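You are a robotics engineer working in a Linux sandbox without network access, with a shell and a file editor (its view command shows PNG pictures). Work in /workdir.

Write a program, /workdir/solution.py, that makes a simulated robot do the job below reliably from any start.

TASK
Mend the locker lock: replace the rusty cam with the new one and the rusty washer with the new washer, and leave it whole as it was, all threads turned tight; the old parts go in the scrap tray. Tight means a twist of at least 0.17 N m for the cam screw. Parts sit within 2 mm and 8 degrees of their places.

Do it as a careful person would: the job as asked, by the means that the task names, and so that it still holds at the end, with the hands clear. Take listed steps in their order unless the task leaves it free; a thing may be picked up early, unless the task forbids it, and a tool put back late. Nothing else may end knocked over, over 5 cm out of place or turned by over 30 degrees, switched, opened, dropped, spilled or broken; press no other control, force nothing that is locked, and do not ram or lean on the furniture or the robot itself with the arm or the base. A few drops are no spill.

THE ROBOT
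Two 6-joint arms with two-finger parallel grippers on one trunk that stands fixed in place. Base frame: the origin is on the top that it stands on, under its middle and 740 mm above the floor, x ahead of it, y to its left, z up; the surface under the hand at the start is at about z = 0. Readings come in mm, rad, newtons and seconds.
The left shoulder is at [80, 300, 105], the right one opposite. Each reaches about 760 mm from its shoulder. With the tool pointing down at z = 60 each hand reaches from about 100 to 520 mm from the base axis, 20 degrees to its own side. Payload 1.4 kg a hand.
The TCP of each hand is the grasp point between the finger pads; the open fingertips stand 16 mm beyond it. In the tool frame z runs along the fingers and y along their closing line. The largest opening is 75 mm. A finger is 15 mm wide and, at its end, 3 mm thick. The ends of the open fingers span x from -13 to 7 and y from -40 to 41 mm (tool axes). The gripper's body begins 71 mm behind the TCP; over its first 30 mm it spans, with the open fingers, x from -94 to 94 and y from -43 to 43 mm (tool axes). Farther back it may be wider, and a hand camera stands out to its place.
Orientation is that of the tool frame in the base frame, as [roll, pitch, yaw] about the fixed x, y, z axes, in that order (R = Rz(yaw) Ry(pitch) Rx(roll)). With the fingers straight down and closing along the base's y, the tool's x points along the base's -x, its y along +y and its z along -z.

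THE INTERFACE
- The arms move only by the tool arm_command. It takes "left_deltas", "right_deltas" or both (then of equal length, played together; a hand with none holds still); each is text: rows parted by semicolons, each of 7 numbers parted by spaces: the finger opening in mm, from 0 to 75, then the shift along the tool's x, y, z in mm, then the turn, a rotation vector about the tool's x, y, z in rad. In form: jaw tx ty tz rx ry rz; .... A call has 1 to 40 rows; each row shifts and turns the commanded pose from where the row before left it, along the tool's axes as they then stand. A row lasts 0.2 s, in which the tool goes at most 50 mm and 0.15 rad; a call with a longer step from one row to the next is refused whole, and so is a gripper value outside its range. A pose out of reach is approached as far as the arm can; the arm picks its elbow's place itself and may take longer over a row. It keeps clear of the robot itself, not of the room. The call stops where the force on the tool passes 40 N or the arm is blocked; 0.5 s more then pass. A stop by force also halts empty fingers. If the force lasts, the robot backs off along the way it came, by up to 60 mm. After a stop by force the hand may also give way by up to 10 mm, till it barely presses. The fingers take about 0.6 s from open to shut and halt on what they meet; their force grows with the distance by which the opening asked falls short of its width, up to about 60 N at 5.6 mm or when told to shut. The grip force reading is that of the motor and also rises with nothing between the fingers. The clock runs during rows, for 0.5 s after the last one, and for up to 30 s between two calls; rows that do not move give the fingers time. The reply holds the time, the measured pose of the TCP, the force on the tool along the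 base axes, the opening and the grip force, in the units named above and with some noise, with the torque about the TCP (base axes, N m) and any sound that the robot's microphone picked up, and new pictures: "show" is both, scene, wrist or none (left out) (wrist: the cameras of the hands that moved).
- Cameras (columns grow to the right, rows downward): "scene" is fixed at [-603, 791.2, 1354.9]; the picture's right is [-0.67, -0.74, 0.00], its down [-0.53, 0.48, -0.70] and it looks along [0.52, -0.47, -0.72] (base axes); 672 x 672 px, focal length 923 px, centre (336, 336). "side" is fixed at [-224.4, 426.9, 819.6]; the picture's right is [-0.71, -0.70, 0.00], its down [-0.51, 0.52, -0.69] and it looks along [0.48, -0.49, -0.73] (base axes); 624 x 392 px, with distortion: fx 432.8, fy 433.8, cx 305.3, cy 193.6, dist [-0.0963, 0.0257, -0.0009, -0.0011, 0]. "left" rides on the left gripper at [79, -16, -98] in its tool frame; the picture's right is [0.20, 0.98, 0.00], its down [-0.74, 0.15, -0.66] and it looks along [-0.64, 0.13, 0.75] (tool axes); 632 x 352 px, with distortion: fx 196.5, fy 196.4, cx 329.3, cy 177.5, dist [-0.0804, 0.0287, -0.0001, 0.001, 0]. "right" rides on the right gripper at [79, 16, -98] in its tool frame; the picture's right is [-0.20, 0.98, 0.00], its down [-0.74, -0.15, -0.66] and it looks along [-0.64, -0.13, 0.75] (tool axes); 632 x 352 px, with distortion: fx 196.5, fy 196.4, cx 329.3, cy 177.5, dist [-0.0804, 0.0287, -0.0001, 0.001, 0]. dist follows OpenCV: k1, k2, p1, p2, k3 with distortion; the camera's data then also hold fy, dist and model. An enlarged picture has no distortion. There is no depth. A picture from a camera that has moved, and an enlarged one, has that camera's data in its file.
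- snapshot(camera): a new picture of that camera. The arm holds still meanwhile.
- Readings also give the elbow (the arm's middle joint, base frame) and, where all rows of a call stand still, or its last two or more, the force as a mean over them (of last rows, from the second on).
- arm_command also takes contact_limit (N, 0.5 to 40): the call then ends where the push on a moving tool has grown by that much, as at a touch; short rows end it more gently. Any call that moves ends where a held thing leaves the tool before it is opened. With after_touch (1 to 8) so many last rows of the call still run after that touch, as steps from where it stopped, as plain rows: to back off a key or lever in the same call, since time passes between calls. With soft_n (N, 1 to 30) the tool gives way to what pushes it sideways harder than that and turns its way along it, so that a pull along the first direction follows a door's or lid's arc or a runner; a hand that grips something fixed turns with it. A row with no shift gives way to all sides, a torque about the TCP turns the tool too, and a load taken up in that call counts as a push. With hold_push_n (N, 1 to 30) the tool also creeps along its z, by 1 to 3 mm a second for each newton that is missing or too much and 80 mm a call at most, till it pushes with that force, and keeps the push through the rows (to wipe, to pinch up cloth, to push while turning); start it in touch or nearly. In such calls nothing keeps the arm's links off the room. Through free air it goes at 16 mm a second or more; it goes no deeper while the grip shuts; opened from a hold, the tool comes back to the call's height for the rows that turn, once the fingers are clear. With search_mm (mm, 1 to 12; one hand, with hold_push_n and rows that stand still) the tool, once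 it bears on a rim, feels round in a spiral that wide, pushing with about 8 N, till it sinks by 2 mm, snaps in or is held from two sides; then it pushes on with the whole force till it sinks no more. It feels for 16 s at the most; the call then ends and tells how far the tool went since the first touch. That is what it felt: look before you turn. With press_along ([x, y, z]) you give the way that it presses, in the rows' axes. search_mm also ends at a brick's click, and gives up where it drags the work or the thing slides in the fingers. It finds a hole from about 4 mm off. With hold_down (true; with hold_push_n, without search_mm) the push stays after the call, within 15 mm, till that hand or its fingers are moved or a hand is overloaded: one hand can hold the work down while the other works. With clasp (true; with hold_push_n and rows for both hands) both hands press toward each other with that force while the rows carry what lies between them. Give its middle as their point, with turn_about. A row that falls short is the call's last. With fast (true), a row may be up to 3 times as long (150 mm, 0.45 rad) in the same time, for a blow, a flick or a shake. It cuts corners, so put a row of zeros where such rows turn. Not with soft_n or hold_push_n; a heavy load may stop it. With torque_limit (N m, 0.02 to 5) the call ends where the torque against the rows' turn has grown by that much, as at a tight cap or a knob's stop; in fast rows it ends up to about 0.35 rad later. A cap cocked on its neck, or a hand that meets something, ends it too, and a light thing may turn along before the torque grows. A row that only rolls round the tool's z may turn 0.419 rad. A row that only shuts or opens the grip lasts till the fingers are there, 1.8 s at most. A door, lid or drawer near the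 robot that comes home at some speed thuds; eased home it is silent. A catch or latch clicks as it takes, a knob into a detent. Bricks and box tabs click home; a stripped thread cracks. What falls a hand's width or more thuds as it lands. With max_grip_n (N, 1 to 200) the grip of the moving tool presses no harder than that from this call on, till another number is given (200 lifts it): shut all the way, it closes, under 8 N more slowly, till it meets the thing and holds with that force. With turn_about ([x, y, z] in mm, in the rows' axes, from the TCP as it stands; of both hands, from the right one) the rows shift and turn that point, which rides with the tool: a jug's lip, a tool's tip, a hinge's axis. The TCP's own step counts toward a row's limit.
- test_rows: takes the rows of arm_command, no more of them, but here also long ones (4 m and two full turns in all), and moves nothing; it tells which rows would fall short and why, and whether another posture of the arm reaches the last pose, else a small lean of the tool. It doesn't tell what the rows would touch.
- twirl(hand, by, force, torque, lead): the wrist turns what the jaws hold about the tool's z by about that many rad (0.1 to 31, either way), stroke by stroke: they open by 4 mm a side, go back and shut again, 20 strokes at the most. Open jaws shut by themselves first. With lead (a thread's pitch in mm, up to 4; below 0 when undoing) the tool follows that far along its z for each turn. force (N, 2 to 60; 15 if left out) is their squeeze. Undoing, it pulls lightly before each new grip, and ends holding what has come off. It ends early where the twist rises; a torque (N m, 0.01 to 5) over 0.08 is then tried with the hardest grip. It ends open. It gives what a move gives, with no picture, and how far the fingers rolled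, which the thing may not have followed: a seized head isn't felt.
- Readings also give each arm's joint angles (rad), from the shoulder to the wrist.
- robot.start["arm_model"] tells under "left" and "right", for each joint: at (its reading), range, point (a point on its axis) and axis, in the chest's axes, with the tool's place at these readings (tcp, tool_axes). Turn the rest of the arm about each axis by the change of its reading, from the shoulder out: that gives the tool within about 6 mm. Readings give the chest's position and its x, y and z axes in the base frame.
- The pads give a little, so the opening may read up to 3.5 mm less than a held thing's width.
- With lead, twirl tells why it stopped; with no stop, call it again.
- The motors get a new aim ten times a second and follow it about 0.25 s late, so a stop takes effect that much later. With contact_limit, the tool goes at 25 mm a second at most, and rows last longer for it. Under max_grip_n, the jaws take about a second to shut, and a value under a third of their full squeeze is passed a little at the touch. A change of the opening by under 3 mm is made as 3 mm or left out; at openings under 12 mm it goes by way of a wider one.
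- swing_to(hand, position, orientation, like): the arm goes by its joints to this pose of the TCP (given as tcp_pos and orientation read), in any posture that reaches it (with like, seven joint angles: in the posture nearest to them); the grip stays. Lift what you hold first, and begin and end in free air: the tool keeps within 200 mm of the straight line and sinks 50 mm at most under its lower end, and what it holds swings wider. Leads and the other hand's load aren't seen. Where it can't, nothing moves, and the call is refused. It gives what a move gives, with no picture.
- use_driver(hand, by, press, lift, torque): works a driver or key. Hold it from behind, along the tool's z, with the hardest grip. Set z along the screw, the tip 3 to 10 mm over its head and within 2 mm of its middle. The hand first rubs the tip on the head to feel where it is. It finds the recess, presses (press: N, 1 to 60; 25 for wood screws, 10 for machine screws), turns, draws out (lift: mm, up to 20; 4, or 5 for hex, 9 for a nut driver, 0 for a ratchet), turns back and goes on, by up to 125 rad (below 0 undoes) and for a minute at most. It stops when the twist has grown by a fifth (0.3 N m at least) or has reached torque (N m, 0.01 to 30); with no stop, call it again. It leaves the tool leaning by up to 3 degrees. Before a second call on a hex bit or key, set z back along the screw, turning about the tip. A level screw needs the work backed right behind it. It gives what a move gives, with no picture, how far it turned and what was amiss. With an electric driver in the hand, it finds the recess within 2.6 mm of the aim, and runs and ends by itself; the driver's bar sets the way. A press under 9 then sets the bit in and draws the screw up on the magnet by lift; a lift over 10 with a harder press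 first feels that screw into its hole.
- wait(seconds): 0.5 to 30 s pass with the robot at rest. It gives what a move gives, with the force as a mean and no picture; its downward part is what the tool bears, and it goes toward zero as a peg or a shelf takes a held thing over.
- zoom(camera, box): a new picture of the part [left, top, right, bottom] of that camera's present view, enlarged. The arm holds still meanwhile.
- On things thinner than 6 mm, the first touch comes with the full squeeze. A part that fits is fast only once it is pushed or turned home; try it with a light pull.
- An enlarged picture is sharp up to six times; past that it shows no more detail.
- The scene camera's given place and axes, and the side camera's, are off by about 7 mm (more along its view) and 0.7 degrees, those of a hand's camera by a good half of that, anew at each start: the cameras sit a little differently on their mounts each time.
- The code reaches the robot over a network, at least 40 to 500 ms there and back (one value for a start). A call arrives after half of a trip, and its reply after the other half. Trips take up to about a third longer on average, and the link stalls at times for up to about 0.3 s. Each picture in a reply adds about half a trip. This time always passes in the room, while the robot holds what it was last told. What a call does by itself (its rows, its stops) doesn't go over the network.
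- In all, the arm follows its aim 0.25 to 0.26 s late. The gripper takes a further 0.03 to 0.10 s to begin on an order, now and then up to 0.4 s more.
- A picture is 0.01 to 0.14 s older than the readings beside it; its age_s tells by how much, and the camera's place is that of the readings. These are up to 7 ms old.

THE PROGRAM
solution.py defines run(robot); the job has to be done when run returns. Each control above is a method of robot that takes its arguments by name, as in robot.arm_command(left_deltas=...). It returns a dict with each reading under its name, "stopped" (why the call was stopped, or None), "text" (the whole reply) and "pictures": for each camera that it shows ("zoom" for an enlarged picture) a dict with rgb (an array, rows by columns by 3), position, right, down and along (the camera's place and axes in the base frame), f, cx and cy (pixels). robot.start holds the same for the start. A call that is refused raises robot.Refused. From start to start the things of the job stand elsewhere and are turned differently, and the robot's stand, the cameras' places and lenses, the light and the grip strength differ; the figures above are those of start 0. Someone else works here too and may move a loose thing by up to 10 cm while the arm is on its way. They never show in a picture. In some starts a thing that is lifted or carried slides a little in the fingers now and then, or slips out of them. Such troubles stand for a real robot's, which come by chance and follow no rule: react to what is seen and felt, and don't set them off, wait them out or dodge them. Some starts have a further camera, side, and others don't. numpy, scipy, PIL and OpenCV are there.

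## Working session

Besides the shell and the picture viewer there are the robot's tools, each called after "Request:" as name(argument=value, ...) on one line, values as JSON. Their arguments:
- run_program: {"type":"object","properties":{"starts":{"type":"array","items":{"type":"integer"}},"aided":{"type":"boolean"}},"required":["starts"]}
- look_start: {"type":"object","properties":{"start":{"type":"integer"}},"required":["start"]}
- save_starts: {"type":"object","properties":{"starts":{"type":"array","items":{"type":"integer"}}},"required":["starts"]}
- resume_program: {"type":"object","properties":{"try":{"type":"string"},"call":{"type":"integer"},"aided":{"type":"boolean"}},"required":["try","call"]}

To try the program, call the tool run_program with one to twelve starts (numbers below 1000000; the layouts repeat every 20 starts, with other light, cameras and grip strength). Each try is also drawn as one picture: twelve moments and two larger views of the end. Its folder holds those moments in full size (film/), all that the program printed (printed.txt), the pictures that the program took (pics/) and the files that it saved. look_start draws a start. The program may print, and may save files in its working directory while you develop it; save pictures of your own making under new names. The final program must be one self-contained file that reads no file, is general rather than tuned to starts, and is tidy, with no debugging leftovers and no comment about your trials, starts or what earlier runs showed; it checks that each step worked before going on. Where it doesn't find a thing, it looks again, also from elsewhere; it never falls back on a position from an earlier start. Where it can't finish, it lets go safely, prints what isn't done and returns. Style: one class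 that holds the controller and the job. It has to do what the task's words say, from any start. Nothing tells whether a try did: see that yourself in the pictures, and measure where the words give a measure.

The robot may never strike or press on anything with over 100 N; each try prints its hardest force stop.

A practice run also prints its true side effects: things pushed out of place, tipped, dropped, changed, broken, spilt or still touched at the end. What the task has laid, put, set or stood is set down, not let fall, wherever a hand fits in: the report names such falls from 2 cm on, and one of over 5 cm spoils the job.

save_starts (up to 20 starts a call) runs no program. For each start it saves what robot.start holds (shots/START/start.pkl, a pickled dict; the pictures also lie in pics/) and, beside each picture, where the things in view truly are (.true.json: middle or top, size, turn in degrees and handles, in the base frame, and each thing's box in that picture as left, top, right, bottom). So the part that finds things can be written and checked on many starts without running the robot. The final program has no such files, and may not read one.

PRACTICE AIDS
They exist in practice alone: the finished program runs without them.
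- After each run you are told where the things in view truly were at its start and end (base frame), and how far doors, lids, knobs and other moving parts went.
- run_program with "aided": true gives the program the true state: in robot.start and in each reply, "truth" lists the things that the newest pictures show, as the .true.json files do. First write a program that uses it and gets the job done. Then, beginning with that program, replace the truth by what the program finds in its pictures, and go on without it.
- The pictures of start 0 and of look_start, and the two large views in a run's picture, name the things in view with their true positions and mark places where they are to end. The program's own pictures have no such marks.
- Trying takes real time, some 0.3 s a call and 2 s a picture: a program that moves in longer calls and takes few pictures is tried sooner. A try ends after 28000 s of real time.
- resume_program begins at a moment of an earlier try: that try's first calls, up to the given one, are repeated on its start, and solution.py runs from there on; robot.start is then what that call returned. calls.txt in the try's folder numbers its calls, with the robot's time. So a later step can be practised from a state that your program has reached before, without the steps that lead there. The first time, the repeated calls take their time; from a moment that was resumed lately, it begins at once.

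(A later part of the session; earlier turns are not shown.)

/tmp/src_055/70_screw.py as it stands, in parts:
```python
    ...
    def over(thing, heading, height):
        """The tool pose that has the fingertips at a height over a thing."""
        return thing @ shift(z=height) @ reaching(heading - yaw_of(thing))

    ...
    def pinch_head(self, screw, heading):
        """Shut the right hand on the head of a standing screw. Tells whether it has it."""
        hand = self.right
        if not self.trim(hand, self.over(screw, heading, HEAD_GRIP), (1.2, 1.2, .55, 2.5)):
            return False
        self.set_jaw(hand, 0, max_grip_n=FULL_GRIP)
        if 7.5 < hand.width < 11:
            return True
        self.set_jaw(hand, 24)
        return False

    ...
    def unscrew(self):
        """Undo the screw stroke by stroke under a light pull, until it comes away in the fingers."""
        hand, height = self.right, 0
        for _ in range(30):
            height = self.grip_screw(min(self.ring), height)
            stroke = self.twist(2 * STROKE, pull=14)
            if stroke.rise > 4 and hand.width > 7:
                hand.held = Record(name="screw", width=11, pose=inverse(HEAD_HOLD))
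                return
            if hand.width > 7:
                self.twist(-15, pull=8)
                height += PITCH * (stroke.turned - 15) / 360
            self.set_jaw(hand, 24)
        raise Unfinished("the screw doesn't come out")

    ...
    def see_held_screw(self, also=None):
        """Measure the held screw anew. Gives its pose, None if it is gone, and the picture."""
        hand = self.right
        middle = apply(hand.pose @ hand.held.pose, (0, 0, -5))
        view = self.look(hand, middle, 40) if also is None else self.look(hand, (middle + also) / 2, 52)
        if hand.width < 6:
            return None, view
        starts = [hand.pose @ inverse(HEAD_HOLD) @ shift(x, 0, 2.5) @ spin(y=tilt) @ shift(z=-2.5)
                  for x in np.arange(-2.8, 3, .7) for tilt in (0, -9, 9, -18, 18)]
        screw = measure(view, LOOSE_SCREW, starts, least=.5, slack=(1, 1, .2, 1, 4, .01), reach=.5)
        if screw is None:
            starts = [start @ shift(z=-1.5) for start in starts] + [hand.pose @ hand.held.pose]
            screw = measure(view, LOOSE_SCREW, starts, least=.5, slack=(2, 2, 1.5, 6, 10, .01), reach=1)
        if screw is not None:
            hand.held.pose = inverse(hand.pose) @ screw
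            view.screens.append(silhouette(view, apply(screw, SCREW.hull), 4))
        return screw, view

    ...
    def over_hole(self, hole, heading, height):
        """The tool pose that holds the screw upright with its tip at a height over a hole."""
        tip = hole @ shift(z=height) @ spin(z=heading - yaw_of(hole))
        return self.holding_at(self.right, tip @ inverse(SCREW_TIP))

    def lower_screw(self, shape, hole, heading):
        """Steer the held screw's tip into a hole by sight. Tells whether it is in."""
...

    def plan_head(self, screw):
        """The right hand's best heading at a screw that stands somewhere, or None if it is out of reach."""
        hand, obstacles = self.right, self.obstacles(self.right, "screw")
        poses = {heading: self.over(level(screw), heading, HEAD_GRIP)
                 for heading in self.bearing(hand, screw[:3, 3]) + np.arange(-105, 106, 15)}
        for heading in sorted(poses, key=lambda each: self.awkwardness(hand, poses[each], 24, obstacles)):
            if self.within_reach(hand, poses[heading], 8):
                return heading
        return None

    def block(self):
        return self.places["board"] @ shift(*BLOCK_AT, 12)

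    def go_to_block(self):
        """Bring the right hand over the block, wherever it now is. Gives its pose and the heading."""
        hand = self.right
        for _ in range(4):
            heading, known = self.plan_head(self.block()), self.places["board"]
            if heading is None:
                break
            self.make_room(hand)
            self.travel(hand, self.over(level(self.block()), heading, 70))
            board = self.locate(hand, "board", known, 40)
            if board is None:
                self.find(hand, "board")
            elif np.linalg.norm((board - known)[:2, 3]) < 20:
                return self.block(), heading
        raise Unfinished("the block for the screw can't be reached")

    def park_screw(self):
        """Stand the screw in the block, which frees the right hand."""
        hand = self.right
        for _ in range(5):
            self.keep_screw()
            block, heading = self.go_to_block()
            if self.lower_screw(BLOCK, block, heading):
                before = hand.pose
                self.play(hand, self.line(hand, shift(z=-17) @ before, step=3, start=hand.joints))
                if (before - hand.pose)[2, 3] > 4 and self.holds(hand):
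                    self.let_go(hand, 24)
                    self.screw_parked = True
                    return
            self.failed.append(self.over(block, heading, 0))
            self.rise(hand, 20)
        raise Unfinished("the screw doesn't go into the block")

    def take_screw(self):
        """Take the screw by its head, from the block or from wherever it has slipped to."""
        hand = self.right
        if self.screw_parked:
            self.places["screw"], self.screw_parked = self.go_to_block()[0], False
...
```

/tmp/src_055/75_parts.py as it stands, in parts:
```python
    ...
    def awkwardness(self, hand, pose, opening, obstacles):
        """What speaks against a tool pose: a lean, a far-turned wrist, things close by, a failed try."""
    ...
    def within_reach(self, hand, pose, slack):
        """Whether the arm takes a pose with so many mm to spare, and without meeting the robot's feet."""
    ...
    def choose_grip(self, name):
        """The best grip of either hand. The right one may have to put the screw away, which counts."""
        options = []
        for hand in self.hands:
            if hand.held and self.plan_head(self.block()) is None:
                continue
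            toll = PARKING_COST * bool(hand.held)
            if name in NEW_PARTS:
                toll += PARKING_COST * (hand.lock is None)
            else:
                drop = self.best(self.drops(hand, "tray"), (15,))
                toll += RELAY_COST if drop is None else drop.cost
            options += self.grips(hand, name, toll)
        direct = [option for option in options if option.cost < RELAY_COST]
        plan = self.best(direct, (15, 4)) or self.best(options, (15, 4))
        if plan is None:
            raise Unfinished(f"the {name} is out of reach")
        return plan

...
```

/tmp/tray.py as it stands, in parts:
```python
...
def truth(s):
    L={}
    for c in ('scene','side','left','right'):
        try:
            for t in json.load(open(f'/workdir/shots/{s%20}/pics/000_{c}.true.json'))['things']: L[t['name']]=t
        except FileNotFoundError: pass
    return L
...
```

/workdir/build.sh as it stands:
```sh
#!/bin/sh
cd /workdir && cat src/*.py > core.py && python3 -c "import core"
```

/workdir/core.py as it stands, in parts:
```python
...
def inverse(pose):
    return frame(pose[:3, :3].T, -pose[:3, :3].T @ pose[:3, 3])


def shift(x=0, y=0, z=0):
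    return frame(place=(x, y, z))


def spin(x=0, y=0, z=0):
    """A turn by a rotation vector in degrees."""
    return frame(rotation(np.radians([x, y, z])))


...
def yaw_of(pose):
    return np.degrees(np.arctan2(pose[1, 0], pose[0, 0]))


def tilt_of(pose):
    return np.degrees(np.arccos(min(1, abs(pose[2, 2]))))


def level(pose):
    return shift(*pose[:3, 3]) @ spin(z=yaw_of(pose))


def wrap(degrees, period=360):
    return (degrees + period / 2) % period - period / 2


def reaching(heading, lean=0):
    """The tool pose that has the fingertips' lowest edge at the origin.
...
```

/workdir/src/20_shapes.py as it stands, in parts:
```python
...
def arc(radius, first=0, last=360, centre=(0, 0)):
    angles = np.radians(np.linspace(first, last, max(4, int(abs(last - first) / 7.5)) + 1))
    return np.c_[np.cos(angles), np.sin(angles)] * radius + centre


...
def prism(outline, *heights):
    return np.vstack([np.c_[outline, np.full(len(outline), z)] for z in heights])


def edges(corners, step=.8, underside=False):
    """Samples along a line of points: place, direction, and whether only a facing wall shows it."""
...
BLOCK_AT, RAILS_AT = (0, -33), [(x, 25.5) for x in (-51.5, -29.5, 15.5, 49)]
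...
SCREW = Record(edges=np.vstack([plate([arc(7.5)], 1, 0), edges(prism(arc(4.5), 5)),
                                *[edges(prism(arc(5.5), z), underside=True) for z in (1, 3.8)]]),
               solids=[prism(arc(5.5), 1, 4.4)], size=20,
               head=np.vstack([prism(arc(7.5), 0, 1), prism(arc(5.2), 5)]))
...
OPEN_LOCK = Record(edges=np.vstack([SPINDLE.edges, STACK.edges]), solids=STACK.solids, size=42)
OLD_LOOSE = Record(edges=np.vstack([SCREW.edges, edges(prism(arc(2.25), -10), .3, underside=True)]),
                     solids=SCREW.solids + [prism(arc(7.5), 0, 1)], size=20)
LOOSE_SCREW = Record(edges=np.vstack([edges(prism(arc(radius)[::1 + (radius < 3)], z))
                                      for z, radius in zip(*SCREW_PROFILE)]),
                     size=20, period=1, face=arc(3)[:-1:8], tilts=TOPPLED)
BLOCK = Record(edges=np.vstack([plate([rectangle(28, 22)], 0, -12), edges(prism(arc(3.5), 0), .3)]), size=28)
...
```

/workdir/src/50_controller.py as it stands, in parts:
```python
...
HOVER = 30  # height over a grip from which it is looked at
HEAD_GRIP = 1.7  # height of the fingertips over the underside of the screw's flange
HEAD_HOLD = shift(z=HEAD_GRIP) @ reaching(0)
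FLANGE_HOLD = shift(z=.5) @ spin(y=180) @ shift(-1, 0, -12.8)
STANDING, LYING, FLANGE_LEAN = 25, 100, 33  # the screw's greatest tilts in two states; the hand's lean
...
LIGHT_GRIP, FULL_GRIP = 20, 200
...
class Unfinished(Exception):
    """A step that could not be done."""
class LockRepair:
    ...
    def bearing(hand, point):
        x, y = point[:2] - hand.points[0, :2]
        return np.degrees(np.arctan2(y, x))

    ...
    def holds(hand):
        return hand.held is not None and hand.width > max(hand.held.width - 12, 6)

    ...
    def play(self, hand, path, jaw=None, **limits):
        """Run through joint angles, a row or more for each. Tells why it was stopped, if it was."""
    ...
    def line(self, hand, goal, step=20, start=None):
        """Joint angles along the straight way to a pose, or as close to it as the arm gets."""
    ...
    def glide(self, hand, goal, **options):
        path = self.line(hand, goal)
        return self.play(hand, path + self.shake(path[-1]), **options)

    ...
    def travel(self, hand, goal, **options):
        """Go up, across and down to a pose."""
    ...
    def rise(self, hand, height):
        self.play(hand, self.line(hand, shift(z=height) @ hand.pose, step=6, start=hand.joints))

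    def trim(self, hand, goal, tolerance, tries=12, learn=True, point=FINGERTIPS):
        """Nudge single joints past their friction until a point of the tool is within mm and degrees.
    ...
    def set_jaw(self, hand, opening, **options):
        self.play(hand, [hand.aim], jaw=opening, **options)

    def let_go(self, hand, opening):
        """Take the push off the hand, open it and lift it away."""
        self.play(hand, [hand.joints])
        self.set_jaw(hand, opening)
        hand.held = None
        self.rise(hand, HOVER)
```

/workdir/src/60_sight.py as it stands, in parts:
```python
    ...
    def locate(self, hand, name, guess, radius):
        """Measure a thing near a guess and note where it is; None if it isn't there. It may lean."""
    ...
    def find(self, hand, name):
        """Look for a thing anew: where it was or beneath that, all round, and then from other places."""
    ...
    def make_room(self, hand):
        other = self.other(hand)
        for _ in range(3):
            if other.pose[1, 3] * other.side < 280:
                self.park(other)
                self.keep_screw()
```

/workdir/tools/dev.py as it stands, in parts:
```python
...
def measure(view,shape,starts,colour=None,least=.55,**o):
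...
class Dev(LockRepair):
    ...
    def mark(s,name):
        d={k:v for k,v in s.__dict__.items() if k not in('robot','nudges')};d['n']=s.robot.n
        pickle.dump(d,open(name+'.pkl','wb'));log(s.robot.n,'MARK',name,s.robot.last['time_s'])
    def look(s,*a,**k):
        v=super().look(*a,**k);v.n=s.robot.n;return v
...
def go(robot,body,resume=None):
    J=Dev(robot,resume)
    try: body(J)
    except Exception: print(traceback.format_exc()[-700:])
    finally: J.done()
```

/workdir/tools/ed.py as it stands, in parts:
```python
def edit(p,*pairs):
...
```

```bash
cd /workdir && cat src/90_job.py; cat tools/dev.py; cat mk.py; cat /tmp/body.py; cat tools/sum.sh tools/seg.sh
```

```text
    # -- the job

    def get_ready(self):
        names = ["tray", "new cam", "new washer", "board", "lock"]
        for hand in self.hands:
            self.make_room(hand)
            self.calibrate(hand)
            names = self.spot(hand, names)
        if names:
            self.survey(names, self.right)
        self.map_lock()

    def scrap(self, name):
        """Take an old part off the lock and lay it in the tray."""
        known = self.right.lock if self.left.lock is None else self.left.lock
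        self.places[name] = known @ shift(z=-3 * (name == "rusty washer"))
        for _ in range(5):
            hand = self.fetch(name)
            if self.lay_down(hand, "tray"):
                self.find(hand, "tray")
            else:
                self.regain(hand, name)
            if self.in_tray(name):
                return
        raise Unfinished(f"the {name} doesn't get into the tray")

    def fit_new(self, name):
        """Put a new part on the spindle."""
        for _ in range(5):
            hand = self.fetch(name)
            if self.seat(hand):
                return
            self.regain(hand, name)
        raise Unfinished(f"the {name} doesn't go onto the spindle")

    def put_screw_back(self):
        if self.screw_parked:
            self.take_screw()
        self.start_thread()
        self.screw_in(5.5)

    def inspect(self):
        """See that the new cam lies as the old one did, under a screw that is down."""
        heading = np.median(list(self.ring))
        self.play(self.right, self.orbit(self.lock_at, heading, 22), jaw=50)
        cam = self.see_cam(self.lock_at(heading), 5, 0)[0]
        if cam is None or abs(yaw_of(inverse(self.lock_at(heading)) @ cam)) > 8:
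            raise Unfinished("the cam doesn't lie as it did")

    def withdraw(self):
        """Set down whatever is still held and take both hands out of the way."""
        for hand in sorted(self.hands, key=lambda each: each.pose[1, 3] * each.side):
            with suppress(Unfinished, self.robot.Refused):
                if self.holds(hand) and hand.held.name == "screw":
                    self.park_screw()
                elif self.holds(hand):
                    self.lay_down(hand, "board")
            with suppress(Unfinished, self.robot.Refused):
                if self.holds(hand):
                    self.play(hand, self.line(hand, shift(z=-hand.pose[2, 3]) @ hand.pose), contact_limit=6)
                self.set_jaw(hand, max(hand.width + 10, 24))
                self.park(hand)

    def run(self):
        steps = [("find the parts", self.get_ready),
                 ("take the screw out", self.unscrew),
                 *[(f"scrap the {name}", partial(self.scrap, name)) for name in OLD_PARTS],
                 *[(f"fit the {name}", partial(self.fit_new, name)) for name in NEW_PARTS],
                 ("put the screw back and tighten it", self.put_screw_back),
                 ("check the lock", self.inspect)]
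        try:
            while steps:
                self.failed = []
                steps[0][1]()
                steps.pop(0)
            print("Done: the lock is mended and the old parts are in the tray.")
        except (Unfinished, self.robot.Refused) as trouble:
            print(f"Stopped, as {trouble}. Not done: {'; '.join(name for name, _ in steps)}.")
        self.withdraw()


def run(robot):
    LockRepair(robot).run()
import sys,pickle,glob,os,traceback; sys.path.insert(0,'/workdir')
import core
from core import *
np.set_printoptions(precision=2,suppress=True,linewidth=200)
LOG=open('log.txt','w')
def log(*a): print(*a,file=LOG,flush=True)
class Counted:
    def __init__(s,robot,n=0): s.r=robot;s.n=n;s.start=robot.start;s.Refused=robot.Refused;s.last=robot.start;s.truth={}
    def __getattr__(s,name):
        f=getattr(s.r,name)
        def call(**kw):
            r=f(**kw);s.n+=1
            if 'time_s' in r: s.last=r
            for t in r.get('truth',[]): s.truth[t['name']]=t
            if r.get('stopped'): log(s.n,'STOP',r['stopped'][:110])
            for l in r.get('text','').split('\n'):
                if 'sound' in l or 'heard' in l or 'out of reach' in l: log(s.n,'SOUND',l[:170])
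            return r
        return call
NAMES={id(v):k for k,v in vars(core).items() if isinstance(v,Record)}
FITS=[];CUR=[None]
_measure=core.measure
def measure(view,shape,starts,colour=None,least=.55,**o):
    got=[];_fit=core.fit
    def fit(*a,**k): got.append(_fit(*a,**k));return got[-1]
    core.fit=fit
    try: r=_measure(view,shape,starts,colour,least,**o)
    finally: core.fit=_fit
    b=max(got,key=lambda f:f.score);J=CUR[0];n=NAMES.get(id(shape),'?')
    FITS.append((view.n,n,view.pose,b.pose,apply(b.pose,shown_edges(view,shape,b.pose)[:,:3]),r is not None))
    log(view.n,'  fit',n,'OK' if r is not None else 'NO',f'{b.score:.2f} {b.share:.2f}',b.pose[:3,3],f'yaw {yaw_of(b.pose):.1f}',np.degrees(b.pose[:2,2]).round(1))
    return r
core.measure=measure
class Dev(LockRepair):
    def __init__(s,robot,resume=None):
        CUR[0]=s;s.nudges=[]
        if resume is None: super().__init__(Counted(robot))
        else:
            d=pickle.load(open(resume,'rb'));n=d.pop('n');s.__dict__.update(d);s.robot=Counted(robot,n);s.nudges=[]
            for h in s.hands: h.limits=np.array(pickle.load(open('/workdir/shots/0/start.pkl','rb'))['arm_model'][h.name]['range'])[JOINTS]+(.015,-.015)
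    def mark(s,name):
        d={k:v for k,v in s.__dict__.items() if k not in('robot','nudges')};d['n']=s.robot.n
        pickle.dump(d,open(name+'.pkl','wb'));log(s.robot.n,'MARK',name,s.robot.last['time_s'])
    def look(s,*a,**k):
        v=super().look(*a,**k);v.n=s.robot.n;return v
    def nudge(s,hand,step,learn=True):
        q=hand.joints;b=hand.breakaway.copy();r=super().nudge(hand,step,learn);s.nudges.append((hand.name,step,hand.joints-q,b,learn));return r
    def trim(s,hand,goal,*a,**k):
        n=s.robot.n;P=k.get('point',FINGERTIPS);e0=s.miss(hand.pose@P,goal@P);r=super().trim(hand,goal,*a,**k);e=s.miss(hand.pose@P,goal@P)
        if k.get('tries',1)==0: return r
        log(s.robot.n,'  trim',r,s.robot.n-n,e0[:3].round(1),'->',e[:3],np.degrees(e[3:]).round(1));return r
    def say(s,*a):
        log(s.robot.n,*a)
    def true(s,*names):
        return [(n,s.robot.truth[n]['centre'],s.robot.truth[n]['yaw'],s.robot.truth[n]['tilt']) for n in names if n in s.robot.truth]
    def done(s): pickle.dump((FITS,s.nudges),open('fits.pkl','wb'))
def traced(name):
    def f(s,*a,**k):
        r=getattr(LockRepair,name)(s,*a,**k)
        log(s.robot.n,name,[x if isinstance(x,(str,int)) else round(x,2) if isinstance(x,float) else getattr(x,'name','.') for x in a],'->',r if isinstance(r,(str,bool,float,int,np.bool_)) else '','w',s.left.width,s.right.width,'t',s.robot.last['time_s']);return r
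    setattr(Dev,name,f)
for n in ('calibrate','map_lock','pick','lay_down','let_go','seat','lower_screw','start_thread','screw_in','tighten','find','regain','survey','pinch_head','withdraw','in_tray'): traced(n)
def marked(name):
    def f(s,*a):
        r=getattr(LockRepair,name)(s,*a);s.mark('_'.join([name,*a]).replace(' ','_'));return r
    setattr(Dev,name,f)
for n in ('get_ready','unscrew','scrap','fit_new','park_screw','take_screw','start_thread'): marked(n)
def twist(s,turn,*a,**k):
    h=s.right;r=LockRepair.twist(s,turn,*a,**k)
    log(s.robot.n,'  twist',turn,k,'did',round(r.turned,1),'rise',round(r.rise,1),'w',h.width,s.robot.last['right_ft_torque'][2],s.robot.last['right_grasp_force'],'RESISTED' if r.resisted else '');return r
Dev.twist=twist
def see_screw(s,*a):
    r=LockRepair.see_screw(s,*a);log(s.robot.n,'  screw height',round(r[1],2),s.true('cam screw','new cam'));return r
Dev.see_screw=see_screw
def follow_hole(s,shape,g):
    r=LockRepair.follow_hole(s,shape,g);h=s.right;f=r@spin(z=s.heading(h,h.pose)-yaw_of(r));log(s.robot.n,'  tip',(inverse(f)@h.pose@h.held.pose@SCREW_TIP)[:3,3].round(1));return r
Dev.follow_hole=follow_hole
def steer_on(s,hand,lock):
    n=s.robot.n;s.steer=[];s._lock=lock;LockRepair.steer_on(s,hand,lock);s._lock=None
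    log(s.robot.n,'  steer',(s.robot.n-n+1)//2,' '.join(s.steer),'z',round((inverse(lock)@hand.pose@hand.held.pose)[2,3],1),s.true(hand.held.name))
Dev.steer_on=steer_on
_search=core.search
def search(view,shape,guess,*a,**k):
    r=_search(view,shape,guess,*a,**k);J=CUR[0]
    if shape is SPINDLE and getattr(J,'_lock',None) is not None:
        h=[h for h in J.hands if h.held and h.held.name!='screw'][0];p=h.pose@h.held.pose
        J.steer.append('none' if r is None else '%.1f,%.1f,%.1f'%(*(inverse(r@spin(z=J.heading(h,h.pose)-yaw_of(r)))@p)[:2,3],(inverse(J._lock)@p)[2,3]))
    return r
core.search=search
def press_home(s,hand,depth):
    ys=[];_play=s.play
    def play(*a,**k): r=_play(*a,**k);ys.append(round(yaw_of(hand.pose),1));return r
    s.play=play
    try: r=LockRepair.press_home(s,hand,depth)
    finally: del s.play
    log(s.robot.n,'press_home',r,ys,s.true(hand.held.name),s.robot.last[hand.name+'_wrist_force'],'t',s.robot.last['time_s']);return r
Dev.press_home=press_home
def best(s,options,slacks):
    p=LockRepair.best(s,options,slacks)
    if p is None or hasattr(p,'grip'): log(s.robot.n,'  plan',p and f"{p.hand.name} cost {p.cost:.1f} h{wrap(yaw_of(p.grip)+180)%360:.0f} l{tilt_of(p.grip):.0f} open {p.opening} slack {p.slack}")
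    return p
Dev.best=best
_sr=core.search_red
def search_red(view,shape,guess):
    r=_sr(view,shape,guess);log(view.n,'  red',None if r is None else (r[:3,3].round(1),round(yaw_of(r))))
    p=guess if r is None else r;FITS.append((view.n,'TRAY',view.pose,p,apply(p,shown_edges(view,shape,p)[:,:3]),r is not None));return r
core.search_red=search_red
_U=core.Unfinished
_U.__init__=lambda s,*a:(Exception.__init__(s,*a),log('UNFINISHED',*a,[f.name for f in traceback.extract_stack()[-8:-1]]))[0]
def go(robot,body,resume=None):
    J=Dev(robot,resume)
    try: body(J)
    except Exception: print(traceback.format_exc()[-700:])
    finally: J.done()
"""mk.py [body] : solution.py = snapshot of core.py + dev logging"""
import sys,subprocess
subprocess.run('./build.sh',check=True)
dev=open('/workdir/tools/dev.py').read()
dev=dev.replace("; sys.path.insert(0,'/workdir')\nimport core\nfrom core import *\n","\nclass _G:\n    def __getattr__(s,k): return globals()[k]\n    def __setattr__(s,k,v): globals()[k]=v\ncore=_G()\n").replace('vars(core)','dict(globals())')
body=sys.argv[1] if len(sys.argv)>1 else "def run(robot): go(robot,lambda J:J.run())"
open('/workdir/solution.py','w').write(open('/workdir/core.py').read()+'\n\n'+dev+'\n'+body+'\n')
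def body(J):
    h=J.right
    for (x,y,z),(dx,dy) in (((330,-210,60),(0,0)),((250,-10,30),(0,0)),((340,-20,30),(0,0)),((250,-380,30),(0,0)),((250,-170,55),(0,0))):
        J.failed=[]
        J.travel(h,shift(x,y,z)@reaching(J.bearing(h,np.array([x,y,0.]))))
        p=h.pose
        J.play(h,J.line(h,shift(dx,dy,0)@h.command,step=28),jaw=30);J.robot.wait(seconds=1);J.set_jaw(h,0)
        J.places['screw']=shift(dx/3,dy/3,0)@level(p@h.held.pose)
        J.look(h);t=J.robot.truth.get('cam screw');n=J.robot.n
        try: J.keep_screw()
        except Unfinished as e: print('FAIL',e)
        print((x,y),t['centre'],t['tilt'],'calls',J.robot.n-n,'w',h.width);J.mark('drop%d'%x)
        if not J.holds(h): break
def run(robot): go(robot,body,'/workdir/runs/049_start79/unscrew.pkl')
#!/bin/bash
# sum.sh RUN : one block per start with marks and troubles
for d in /workdir/runs/$1_start*; do echo "== ${d##*start}: $(tail -1 $d/printed.txt | cut -c1-150) [$(tail -1 $d/calls.txt)]"
grep -a "MARK" $d/log.txt | awk '{printf "%s:%s ", $3,$1}' | sed 's/scrap_rusty_/r/g; s/fit_new_new_/n/g; s/_screw//g; s/get_ready/rdy/; s/start_thread/thr/'; echo
grep -a "UNFIN\|STOP\|SOUND\|> False\|regain\|survey" $d/log.txt | grep -av "torque" | cut -c1-110 | head -${2:-8}; done
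#!/bin/bash
awk -v a=$2 -v b=$3 '$1>=a && $1<=b' /workdir/runs/$1/log.txt | cut -c1-${4:-130} | sed 's/np.float64//g; s/  */ /g'
```

```bash
cd /workdir && cat tools/ed.py && cat > /tmp/e1.py <<'EOF'
import sys; sys.path.insert(0,'/workdir/tools')
from ed import edit
edit('src/20_shapes.py',
('''OLD_LOOSE = Record(edges=np.vstack([SCREW.edges, edges(prism(arc(2.25), -10), .3, underside=True)]),
                     solids=SCREW.solids + [prism(arc(7.5), 0, 1)], size=20)''',
'''HELD_SCREW = Record(edges=np.vstack([SCREW.edges, edges(prism(arc(2.25), -10), .3, underside=True)]),
                    solids=SCREW.solids + [prism(arc(7.5), 0, 1)], size=20)'''))
edit('src/70_screw.py',
(('        starts = [hand.pose @ inverse(HEAD_HOLD) @ shift(x, 0, 2.5)','        if screw is not None:\n            hand.held.pose'),
'''        starts = [hand.pose @ inverse(HEAD_HOLD) @ shift(x, 0, 2.5) @ spin(y=tilt) @ shift(z=-2.5)
                  for x in np.arange(-2.8, 3, .7) for tilt in (0, -9, 9, -18, 18)]
        screw = None
        if hand.width < HEAD_WIDTH:
            screw = measure(view, HELD_SCREW, starts, least=.5, slack=(1, 1, .2, 1, 4, .01), reach=.5)
        if screw is None:
            starts = [hand.pose @ hand.held.pose @ shift(x, 0, z) @ spin(y=tilt)
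                      for x, z, tilt in product((0, -1.5, 1.5), (0, -1.5, 1.5), (0, -12, 12, -24, 24))]
            screw = measure(view, LOOSE_SCREW, starts, least=.5, slack=(2, 2, 1.5, 6, 10, .01), reach=.8)
'''),
('if 7.5 < hand.width < 11:','if 7.5 < hand.width < HEAD_WIDTH:'),
(('    def plan_head(self, screw):','    def block(self):'),
'''    def screw_grip(self, screw, heading):
        """The tool pose on a standing screw's head, a lying one's flange, or an upturned one's shank."""
        place, tilt = shift(*screw[:3, 3]), np.degrees(np.arccos(min(1, screw[2, 2])))
        if tilt < STANDING:
            return self.over(screw, heading, HEAD_GRIP)
        if tilt > LYING:
            return place @ shift(z=4) @ reaching(heading)
        along = np.degrees(np.arctan2(screw[1, 2], screw[0, 2]))
        about = 180 * (abs(wrap(heading - along)) > 90)
        return place @ spin(z=along) @ spin(y=min(tilt, FLANGE_LEAN)) @ spin(z=about) @ FLANGE_HOLD

    def plan_heading(self, pose_at):
        """The heading that gives the right hand's best pose at the screw, or None if none is in reach."""
        hand, obstacles = self.right, self.obstacles(self.right, "screw")
        poses = {heading: pose_at(heading)
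                 for heading in self.bearing(hand, pose_at(0)[:3, 3]) + np.arange(-105, 106, 15)}
        for heading in sorted(poses, key=lambda each: self.awkwardness(hand, poses[each], 24, obstacles)):
            if self.within_reach(hand, poses[heading], 8):
                return heading
        return None

'''),
(('    def block(self):',None),
'''    def block(self):
        return self.places["board"] @ shift(*BLOCK_AT, 12)

    def at_block(self, heading):
        """The right hand's pose at the block: with the screw in its hole, or ready to take it."""
        if self.holds(self.right):
            return self.over_hole(level(self.block()), heading, -5)
        return self.over(level(self.block()), heading, HEAD_GRIP)

    def go_to_block(self):
        """Bring the right hand over the block, wherever it now is. Gives its pose and the heading."""
        hand = self.right
        for _ in range(4):
            heading, known = self.plan_heading(self.at_block), self.places["board"]
            if heading is None:
                break
            self.make_room(hand)
            self.travel(hand, shift(z=65) @ self.at_block(heading))
            board = self.locate(hand, "board", known, 40)
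            if board is None:
                self.find(hand, "board")
            elif np.linalg.norm((board - known)[:2, 3]) < 20:
                return self.block(), heading
        raise Unfinished("the block for the screw can't be reached")

    def park_screw(self):
        """Stand the screw in the block, which frees the right hand."""
        hand = self.right
        for _ in range(5):
            self.keep_screw()
            block, heading = self.go_to_block()
            if self.lower_screw(BLOCK, block, heading):
                before = hand.pose
                self.play(hand, self.line(hand, shift(z=-17) @ before, step=3, start=hand.joints))
                if self.holds(hand) and ((before - hand.pose)[2, 3] > 4 or hand.width > HEAD_WIDTH):
                    self.let_go(hand, 24)
                    self.screw_parked = True
                    return
            self.failed.append(self.at_block(heading))
            self.rise(hand, 20)
        raise Unfinished("the screw doesn't go into the block")

    def close_in(self, screw, heading):
        """Bring the open right hand just over a loose screw. Gives its pose, or None if it isn't there."""
        hand = self.right
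        self.failed.append(self.screw_grip(screw, heading))
        self.make_room(hand)
        self.travel(hand, shift(z=43) @ self.failed[-1], jaw=24)
        screw = self.locate(hand, "screw", screw, 15)
        if screw is not None:
            self.glide(hand, shift(z=28) @ self.screw_grip(screw, heading))
        for height in (18, 8):
            if screw is not None:
                self.trim(hand, shift(z=height) @ self.screw_grip(screw, heading), (1.5, 1.5, 1.5, 2), 5)
                screw = self.locate(hand, "screw", screw, 6)
        return screw

    def grasp_screw(self, screw, heading):
        """Lift a screw that stands or lies. One that is upturned is tipped over with a finger instead."""
        hand, grip = self.right, self.screw_grip(screw, heading)
        if tilt_of(screw) < STANDING and screw[2, 2] > 0:
            if self.pinch_head(screw, heading):
                hand.held = Record(name="screw", width=11, pose=inverse(HEAD_HOLD))
        elif self.trim(hand, grip, (1, 1, .6, 2.5)):
            if screw[2, 2] < np.cos(np.radians(LYING)):
                sweep = shift(y=-26 * np.copysign(1, grip[:3, 1] @ screw[:3, 2]))
                self.play(hand, self.line(hand, hand.command @ sweep, step=2))
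            else:
                self.set_jaw(hand, 0, max_grip_n=FULL_GRIP)
                hold = inverse(screw) @ grip
                hand.held = Record(name="screw", width=15, pose=inverse(hold) @ spin(z=yaw_of(hold) - 180))
        self.rise(hand, HOVER)

    def take_screw(self):
        """Take the screw by its head, from the block or from wherever it has slipped to."""
        hand = self.right
        for _ in range(10):
            hand.held = None
            self.set_jaw(hand, 24)
            if self.screw_parked:
                self.places["screw"], self.screw_parked = self.go_to_block()[0], False
            self.find(hand, "screw")
            heading = self.plan_heading(partial(self.screw_grip, self.places["screw"]))
            if heading is None:
                break
            screw = self.close_in(self.places["screw"], heading)
            if screw is not None:
                self.grasp_screw(screw, heading)
            if self.holds(hand) and hand.held.width < 15:
                return
            if self.holds(hand):
                self.park_screw()
        raise Unfinished("the screw can't be taken up")

    def keep_screw(self):
        held = self.right.held
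        if held and held.name == "screw" and not self.holds(self.right):
            self.take_screw()
'''))
edit('src/75_parts.py',('self.plan_head(self.block()) is None','self.plan_heading(self.at_block) is None'))
edit('src/50_controller.py',('HEAD_GRIP = 1.7  # height',"HEAD_WIDTH = 11\nHEAD_GRIP = 1.7  # height"))
EOF
python3 /tmp/e1.py && sed -i 's/name="screw", width=11,/name="screw", width=HEAD_WIDTH,/; s/hand.held.width < 15:/hand.held.width == HEAD_WIDTH:/' src/70_screw.py && cat > /tmp/body.py <<'EOF'
def body(J):
    h=J.right
    for k,((x,y,z),jaw) in enumerate((((330,-210,60),30),((330,-200,130),16),((260,-20,70),30))):
        J.failed=[]
        J.travel(h,shift(x,y,z)@reaching(J.bearing(h,np.array([x,y,0.]))))
        p=h.pose
        J.play(h,[h.aim],jaw=jaw);J.robot.wait(seconds=1);J.set_jaw(h,0)
        J.places['screw']=level(p@h.held.pose)
        J.look(h);t=J.robot.truth.get('cam screw');n=J.robot.n;J.mark('dropped%d'%k)
        try: J.keep_screw()
        except Unfinished as e: print('FAIL',e)
        print((x,y),t['centre'],t['tilt'],'calls',n,J.robot.n,'w',h.width)
        if not J.holds(h): break
def run(robot): go(robot,body,'/workdir/runs/049_start79/unscrew.pkl')
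EOF
sed -i "s/'pinch_head','withdraw'/'pinch_head','grasp_screw','withdraw'/" tools/dev.py
python3 mk.py "$(cat /tmp/body.py)" && python3 -c "import core"
```

```text
def edit(p,*pairs):
    p='/workdir/'+p;s=open(p).read()
    for a,b in pairs:
        if isinstance(a,tuple):
            i=s.index(a[0]);j=s.index(a[1],i) if a[1] else len(s);s=s[:i]+b+s[j:]
        else:
            assert a in s,(p,a);s=s.replace(a,b)
    open(p,'w').write(s)
```

Request:
resume_program(try="049_start79", call=121, aided=true)

```text
start 79: the program ran to its end; ended at 373 s after 82 calls; force stops 0; side effects: rp screw is still touched; picture: runs/056_start79/film.png
truly, at the start (base frame, mm): new washer middle [194.0, -96.0, 2.0], turned -67.0 degrees; new cam middle [183.0, 70.0, 18.0], turned -58.0 degrees; cam screw middle [300.0, -90.0, 57.0], turned -90.0 degrees; rusty cam middle [300.0, -79.0, 58.0], turned -90.0 degrees; rusty washer middle [300.0, -90.0, 55.0], turned -90.0 degrees; scrap tray top [273.0, 267.0, 4.0], turned -101.0 degrees; red scrap tray middle [273.0, 267.0, 15.0], turned -101.0 degrees; leaflet middle [594.0, -134.0, 133.0], turned -99.0 degrees; cross screwdriver middle [343.0, 36.0, 15.0], turned -94.0 degrees; spares board middle [223.0, 54.0, 10.0], turned -58.0 degrees
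truly, at the end (base frame, mm): new washer middle [194.0, -96.0, 2.0], turned -67.0 degrees; new cam middle [183.0, 70.0, 18.0], turned -58.0 degrees; cam screw middle [264.0, -24.0, 23.0], turned 41.0 degrees; rusty cam middle [300.0, -80.0, 59.0], turned -90.0 degrees; rusty washer middle [300.0, -90.0, 56.0], turned -90.0 degrees; scrap tray top [273.0, 267.0, 4.0], turned -101.0 degrees; spares board middle [223.0, 54.0, 10.0], turned -58.0 degrees; cross screwdriver middle [343.0, 36.0, 15.0], turned -94.0 degrees; red scrap tray middle [273.0, 267.0, 15.0], turned -101.0 degrees; leaflet middle [594.0, -134.0, 133.0], turned -99.0 degrees
(330, -210) [330.0, -212.0, 39.0] 0 calls 126 147 w 9.4
(330, -200) [333.0, -205.0, 39.0] 0 calls 152 172 w 10.4
(260, -20) [265.0, -23.0, 8.0] 0 calls 177 203 w 9.4
```

```bash
cd /workdir && cat > /tmp/body.py <<'EOF'
def body(J):
    h=J.right
    for k,((x,y,z),jaw,lean) in enumerate((((330,-200,60),30,25),((330,-190,130),16,15),((270,-10,50),30,30))):
        J.failed=[]
        J.travel(h,shift(x,y,z)@reaching(J.bearing(h,np.array([x,y,0.]))+20*k,lean))
        p=h.pose
        J.play(h,[h.aim],jaw=jaw);J.robot.wait(seconds=2);J.set_jaw(h,0)
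        J.places['screw']=level(p@h.held.pose)
        J.look(h);t=J.robot.truth.get('cam screw');n=J.robot.n;J.mark('dropped%d'%k)
        try: J.keep_screw()
        except Unfinished as e: print('FAIL',e)
        print((x,y),t['centre'],t['tilt'],'calls',n,J.robot.n,'w',h.width)
        if not J.holds(h): break
def run(robot): go(robot,body,'/workdir/runs/049_start79/unscrew.pkl')
EOF
python3 mk.py "$(cat /tmp/body.py)"; tools/seg.sh 056_start79 126 147
```

```text
126 MARK dropped0 264.4
129 fit LOOSE_SCREW OK 0.55 0.67 [ 315.65 -212.76 68.64] yaw 20.4 [-0.1 1.6]
129 find ['right', 'screw'] -> w 60.1 23.9 t 266.8
131 fit LOOSE_SCREW NO 0.43 0.68 [ 312.59 -211.51 75.79] yaw 16.8 [-9. 12.1]
131 fit LOOSE_SCREW NO 0.43 0.72 [ 323.9 -212.76 54.07] yaw 9.1 [-30.6 -29.3]
134 fit LOOSE_SCREW NO 0.54 0.67 [ 318.12 -212.14 64.21] yaw 19.2 [-5.9 -8.7]
134 fit LOOSE_SCREW OK 0.62 0.72 [ 321.84 -212.49 59.63] yaw 17.9 [-44.2 -17.4]
134 find ['right', 'screw'] -> w 60.1 23.9 t 271.4
136 fit LOOSE_SCREW NO 0.32 0.71 [ 310.78 -216.74 58.71] yaw 29.2 [-41.4 -17.6]
136 fit LOOSE_SCREW OK 0.65 0.73 [ 331.18 -210.15 44.79] yaw 24.5 [-2. -0.9]
138 trim True 1 [ 1.2 -0.2 -9.4] -> [ 1.35 -0.69 0.09] [ 0.4 -1.5 -0.3]
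139 fit LOOSE_SCREW OK 0.71 0.70 [ 331.25 -211.43 40.74] yaw 22.0 [-0.2 0.7]
141 trim True 2 [ 2. -1.7 -13.8] -> [ 0.14 0.13 -1.15] [ 0.1 -0.6 0.1]
142 fit LOOSE_SCREW OK 0.66 0.70 [ 331.39 -211.44 40.81] yaw 18.5 [-0.2 1.1]
145 trim True 3 [ 0.7 0.1 -9.3] -> [-0.34 -0.27 -0.37] [ 0.3 -1. 0. ]
146 pinch_head ['.', (-56.57)] -> True w 60.1 9.4 t 292.1
147 grasp_screw ['.', (-56.57)] -> w 60.1 9.4 t 293.7
147 MARK take_screw 293.7
```

Request:
resume_program(try="049_start79", call=121, aided=true)

```text
start 79: the program ran to its end; ended at 507 s after 160 calls; force stops 0; side effects: none; picture: runs/057_start79/film.png
truly, at the start (base frame, mm): new washer middle [194.0, -96.0, 2.0], turned -67.0 degrees; new cam middle [183.0, 70.0, 18.0], turned -58.0 degrees; cam screw middle [300.0, -90.0, 57.0], turned -90.0 degrees; rusty cam middle [300.0, -79.0, 58.0], turned -90.0 degrees; rusty washer middle [300.0, -90.0, 55.0], turned -90.0 degrees; scrap tray top [273.0, 267.0, 4.0], turned -101.0 degrees; red scrap tray middle [273.0, 267.0, 15.0], turned -101.0 degrees; leaflet middle [594.0, -134.0, 133.0], turned -99.0 degrees; cross screwdriver middle [343.0, 36.0, 15.0], turned -94.0 degrees; spares board middle [223.0, 54.0, 10.0], turned -58.0 degrees
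truly, at the end (base frame, mm): new washer middle [194.0, -96.0, 2.0], turned -67.0 degrees; new cam middle [183.0, 70.0, 18.0], turned -58.0 degrees; cam screw middle [272.0, -161.0, 39.0], turned -29.0 degrees; rusty cam middle [300.0, -80.0, 59.0], turned -90.0 degrees; rusty washer middle [300.0, -90.0, 56.0], turned -90.0 degrees; scrap tray top [273.0, 267.0, 4.0], turned -101.0 degrees; red scrap tray middle [273.0, 267.0, 15.0], turned -101.0 degrees; spares board middle [223.0, 54.0, 10.0], turned -58.0 degrees; cross screwdriver middle [343.0, 36.0, 15.0], turned -94.0 degrees; leaflet middle [594.0, -134.0, 133.0], turned -99.0 degrees
FAIL the screw can't be taken up
(330, -200) [309.0, -214.0, 39.0] 180 calls 126 281 w 23.9
```

```bash
cd /workdir && tools/seg.sh 057_start79 126 281 | grep -av "trim True" | cut -c1-110
```

```text
126 MARK dropped0 265.2
129 fit LOOSE_SCREW NO 0.47 0.70 [ 281.88 -215.84 73.99] yaw 21.4 [ 0.1 -2.4]
129 fit LOOSE_SCREW NO 0.49 0.72 [ 292.79 -214.02 58.69] yaw 15.9 [-10. -33.5]
130 fit LOOSE_SCREW NO 0.48 0.70 [ 317.72 -212.19 22.7 ] yaw 22.1 [-3. -1.1]
130 fit LOOSE_SCREW NO 0.45 0.72 [ 319.16 -211.34 21.35] yaw 20.8 [ 0.3 -22.1]
131 fit LOOSE_SCREW NO 0.45 0.70 [ 317.71 -212. 22.72] yaw 21.7 [-2.9 -2.3]
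131 fit LOOSE_SCREW OK 0.71 0.54 [ 309.53 -210.92 37.39] yaw -22.3 [2. 1.6]
131 find ['right', 'screw'] -> w 60.1 23.9 t 267.6
133 fit LOOSE_SCREW OK 0.60 0.56 [ 309.74 -213.24 36.55] yaw -66.0 [ 1. -1.5]
137 fit LOOSE_SCREW OK 0.66 0.55 [ 308.7 -212.69 36.6 ] yaw -60.5 [ 2.1 -1.2]
139 fit LOOSE_SCREW OK 0.65 0.55 [ 308.09 -212.3 36.93] yaw -73.1 [ 2.3 -1.5]
144 grasp_screw ['.', (4.56)] -> w 60.1 23.9 t 293.1
147 fit LOOSE_SCREW OK 0.82 0.55 [ 304.81 -202.17 38.93] yaw -66.1 [-1.5 0.5]
147 find ['right', 'screw'] -> w 60.1 23.9 t 295.1
149 fit LOOSE_SCREW OK 0.70 0.56 [ 306.87 -201.66 38.14] yaw -65.4 [1.7 1.7]
152 fit LOOSE_SCREW OK 0.74 0.55 [ 306.18 -202.68 38.2 ] yaw -65.7 [1.9 1.9]
154 fit LOOSE_SCREW OK 0.71 0.55 [ 305.91 -202.3 37.88] yaw -61.5 [1.5 1.5]
157 grasp_screw ['.', (66.69)] -> w 60.1 23.9 t 312.9
160 fit LOOSE_SCREW OK 0.83 0.56 [ 292.97 -199.61 40.17] yaw -66.7 [ 0.6 -1. ]
160 find ['right', 'screw'] -> w 60.1 23.9 t 314.9
162 fit LOOSE_SCREW OK 0.67 0.55 [ 297.97 -199.26 36. ] yaw -67.7 [ 1. -2.5]
165 fit LOOSE_SCREW OK 0.72 0.56 [ 296.83 -196.89 36.75] yaw -62.4 [ 1.1 -2.3]
167 fit LOOSE_SCREW OK 0.68 0.55 [ 296.01 -196.78 36.4 ] yaw -72.5 [ 0.9 -3.2]
173 grasp_screw ['.', (-36.79)] -> w 60.1 23.9 t 340.1
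176 fit LOOSE_SCREW OK 0.87 0.55 [ 301.3 -189.01 36.53] yaw -66.4 [ 1.9 -3.3]
176 find ['right', 'screw'] -> w 60.1 23.9 t 342.1
178 fit LOOSE_SCREW OK 0.59 0.56 [ 302.97 -186.1 32.97] yaw -66.5 [0.2 0.9]
181 fit LOOSE_SCREW OK 0.71 0.55 [ 301.57 -189.37 37.98] yaw -66.8 [-0.3 2.1]
185 fit LOOSE_SCREW OK 0.69 0.54 [ 301.28 -188.63 37.81] yaw -69.2 [-0. 1.6]
190 grasp_screw ['.', (99.59)] -> w 60.1 23.9 t 367.0
193 fit LOOSE_SCREW OK 0.79 0.55 [ 287.43 -193.95 39.36] yaw -67.8 [-0. 1.4]
193 find ['right', 'screw'] -> w 60.1 23.9 t 369.0
195 fit LOOSE_SCREW OK 0.71 0.55 [ 290.28 -192.66 37.62] yaw -66.8 [2.5 1.2]
199 fit LOOSE_SCREW OK 0.71 0.55 [ 288.79 -191.35 37.63] yaw -66.7 [1.8 0.6]
202 fit LOOSE_SCREW OK 0.68 0.55 [ 288.22 -190.78 37.59] yaw -66.9 [1.9 0.9]
206 grasp_screw ['.', (39.89)] -> w 60.1 23.9 t 390.6
209 fit LOOSE_SCREW OK 0.82 0.56 [ 279.38 -183.1 37.43] yaw -67.1 [3.4 0.1]
209 find ['right', 'screw'] -> w 60.1 23.9 t 392.6
211 fit LOOSE_SCREW OK 0.67 0.56 [ 283.21 -182.97 37.77] yaw -67.5 [ 0.5 -0.9]
214 fit LOOSE_SCREW OK 0.68 0.55 [ 282.17 -182.12 37.3 ] yaw -67.9 [ 1.6 -1.4]
217 fit LOOSE_SCREW OK 0.67 0.54 [ 281.64 -181.21 36.83] yaw -68.5 [ 1. -1.7]
221 grasp_screw ['.', (-17.08)] -> w 60.1 23.9 t 412.7
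224 fit LOOSE_SCREW OK 0.88 0.56 [ 284.03 -171.89 36.73] yaw -67.6 [ 2.6 -2.2]
224 find ['right', 'screw'] -> w 60.1 23.9 t 414.7
226 fit LOOSE_SCREW OK 0.69 0.55 [ 288.14 -172.97 37.44] yaw -68.3 [ 0.5 -2.8]
229 fit LOOSE_SCREW OK 0.71 0.55 [ 286.64 -171.1 37.11] yaw -67.7 [ 0.5 -2.4]
231 fit LOOSE_SCREW OK 0.69 0.54 [ 286.01 -170.48 38.26] yaw -62.1 [ 1. -3.9]
236 grasp_screw ['.', (-60.37)] -> w 60.1 23.9 t 435.0
239 fit LOOSE_SCREW OK 0.86 0.56 [ 295.67 -166.15 36.12] yaw -68.6 [ 1.1 -3.4]
239 find ['right', 'screw'] -> w 60.1 23.9 t 437.0
241 fit LOOSE_SCREW OK 0.71 0.55 [ 296.67 -164.37 38.19] yaw -67.5 [0.8 1.9]
244 fit LOOSE_SCREW OK 0.71 0.55 [ 296.23 -166.2 38.33] yaw -61.3 [-0.4 2.4]
246 fit LOOSE_SCREW OK 0.70 0.54 [ 296.03 -165.84 38.19] yaw -67.2 [-0.2 1.9]
250 grasp_screw ['.', (119.47)] -> w 60.1 23.9 t 459.3
253 fit LOOSE_SCREW OK 0.81 0.56 [ 284.66 -173.77 39.6 ] yaw -68.1 [ 1.1 -0.7]
253 find ['right', 'screw'] -> w 60.1 23.9 t 461.3
255 fit LOOSE_SCREW OK 0.66 0.56 [ 287.02 -172.6 37.93] yaw -68.4 [-0.2 0.1]
258 fit LOOSE_SCREW OK 0.66 0.54 [ 284.78 -170.95 38.48] yaw -67.9 [-0.1 0.1]
260 fit LOOSE_SCREW OK 0.68 0.55 [ 285.02 -170.62 37.48] yaw -62.8 [ 2.2 -0.4]
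266 grasp_screw ['.', (14.2)] -> w 60.1 23.9 t 484.0
269 fit LOOSE_SCREW OK 0.82 0.56 [ 279.65 -161.63 39.82] yaw -67.7 [-2. -0.6]
269 find ['right', 'screw'] -> w 60.1 23.9 t 486.1
271 fit LOOSE_SCREW OK 0.74 0.56 [ 282.07 -161.35 40.07] yaw -67.8 [ 0.4 -0.8]
274 fit LOOSE_SCREW OK 0.72 0.56 [ 281.53 -161.87 38.51] yaw -62.4 [1.1 1.9]
277 fit LOOSE_SCREW OK 0.70 0.55 [ 281.58 -161.31 38.21] yaw -74.5 [1.1 1.6]
281 grasp_screw ['.', (77.06)] -> w 60.1 23.9 t 506.6
```

```bash
cd /workdir && cat > /tmp/body.py <<'EOF'
def body(J):
    h=J.right
    for k,((x,y,z),jaw,lean) in enumerate((((330,-200,48),30,25),((270,-10,16),30,25))):
        J.failed=[]
        J.travel(h,shift(x,y,z)@reaching(J.bearing(h,np.array([x,y,0.]))+40*k,lean))
        p=h.pose
        J.play(h,[h.aim],jaw=jaw);J.robot.wait(seconds=2);h.jaw=30;J.rise(h,30);J.set_jaw(h,0)
        J.places['screw']=level(p@h.held.pose)
        J.look(h);t=J.robot.truth.get('cam screw');n=J.robot.n;J.mark('dropped%d'%k)
        if t['tilt']>100: print('upside down');break
        try: J.keep_screw()
        except Unfinished as e: print('FAIL',e)
        print((x,y),t['centre'],t['tilt'],'calls',n,J.robot.n,'w',h.width)
        if not J.holds(h): break
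def run(robot): go(robot,body,'/workdir/runs/049_start79/unscrew.pkl')
EOF
python3 mk.py "$(cat /tmp/body.py)"
```

```text
(no output)
```

Request:
resume_program(try="049_start79", call=121, aided=true)

```text
start 79: the program ran to its end; ended at 410 s after 64 calls; force stops 0; side effects: none; picture: runs/058_start79/film.png
truly, at the start (base frame, mm): new washer middle [194.0, -96.0, 2.0], turned -67.0 degrees; new cam middle [183.0, 70.0, 18.0], turned -58.0 degrees; cam screw middle [300.0, -90.0, 57.0], turned -90.0 degrees; rusty cam middle [300.0, -79.0, 58.0], turned -90.0 degrees; rusty washer middle [300.0, -90.0, 55.0], turned -90.0 degrees; scrap tray top [273.0, 267.0, 4.0], turned -101.0 degrees; red scrap tray middle [273.0, 267.0, 15.0], turned -101.0 degrees; leaflet middle [594.0, -134.0, 133.0], turned -99.0 degrees; cross screwdriver middle [343.0, 36.0, 15.0], turned -94.0 degrees; spares board middle [223.0, 54.0, 10.0], turned -58.0 degrees
truly, at the end (base frame, mm): new washer middle [194.0, -96.0, 2.0], turned -67.0 degrees; new cam middle [183.0, 70.0, 18.0], turned -58.0 degrees; cam screw middle [257.0, -27.0, 8.0], turned -147.0 degrees; rusty cam middle [300.0, -80.0, 59.0], turned -90.0 degrees; rusty washer middle [300.0, -90.0, 56.0], turned -90.0 degrees; scrap tray top [273.0, 267.0, 4.0], turned -101.0 degrees; spares board middle [223.0, 54.0, 10.0], turned -58.0 degrees; cross screwdriver middle [343.0, 36.0, 15.0], turned -94.0 degrees; red scrap tray middle [273.0, 267.0, 15.0], turned -101.0 degrees; leaflet middle [594.0, -134.0, 133.0], turned -99.0 degrees
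FAIL the screw doesn't go into the block
(330, -200) [329.0, -196.0, 37.0] 63 calls 127 178 w 13.0
upside down
```

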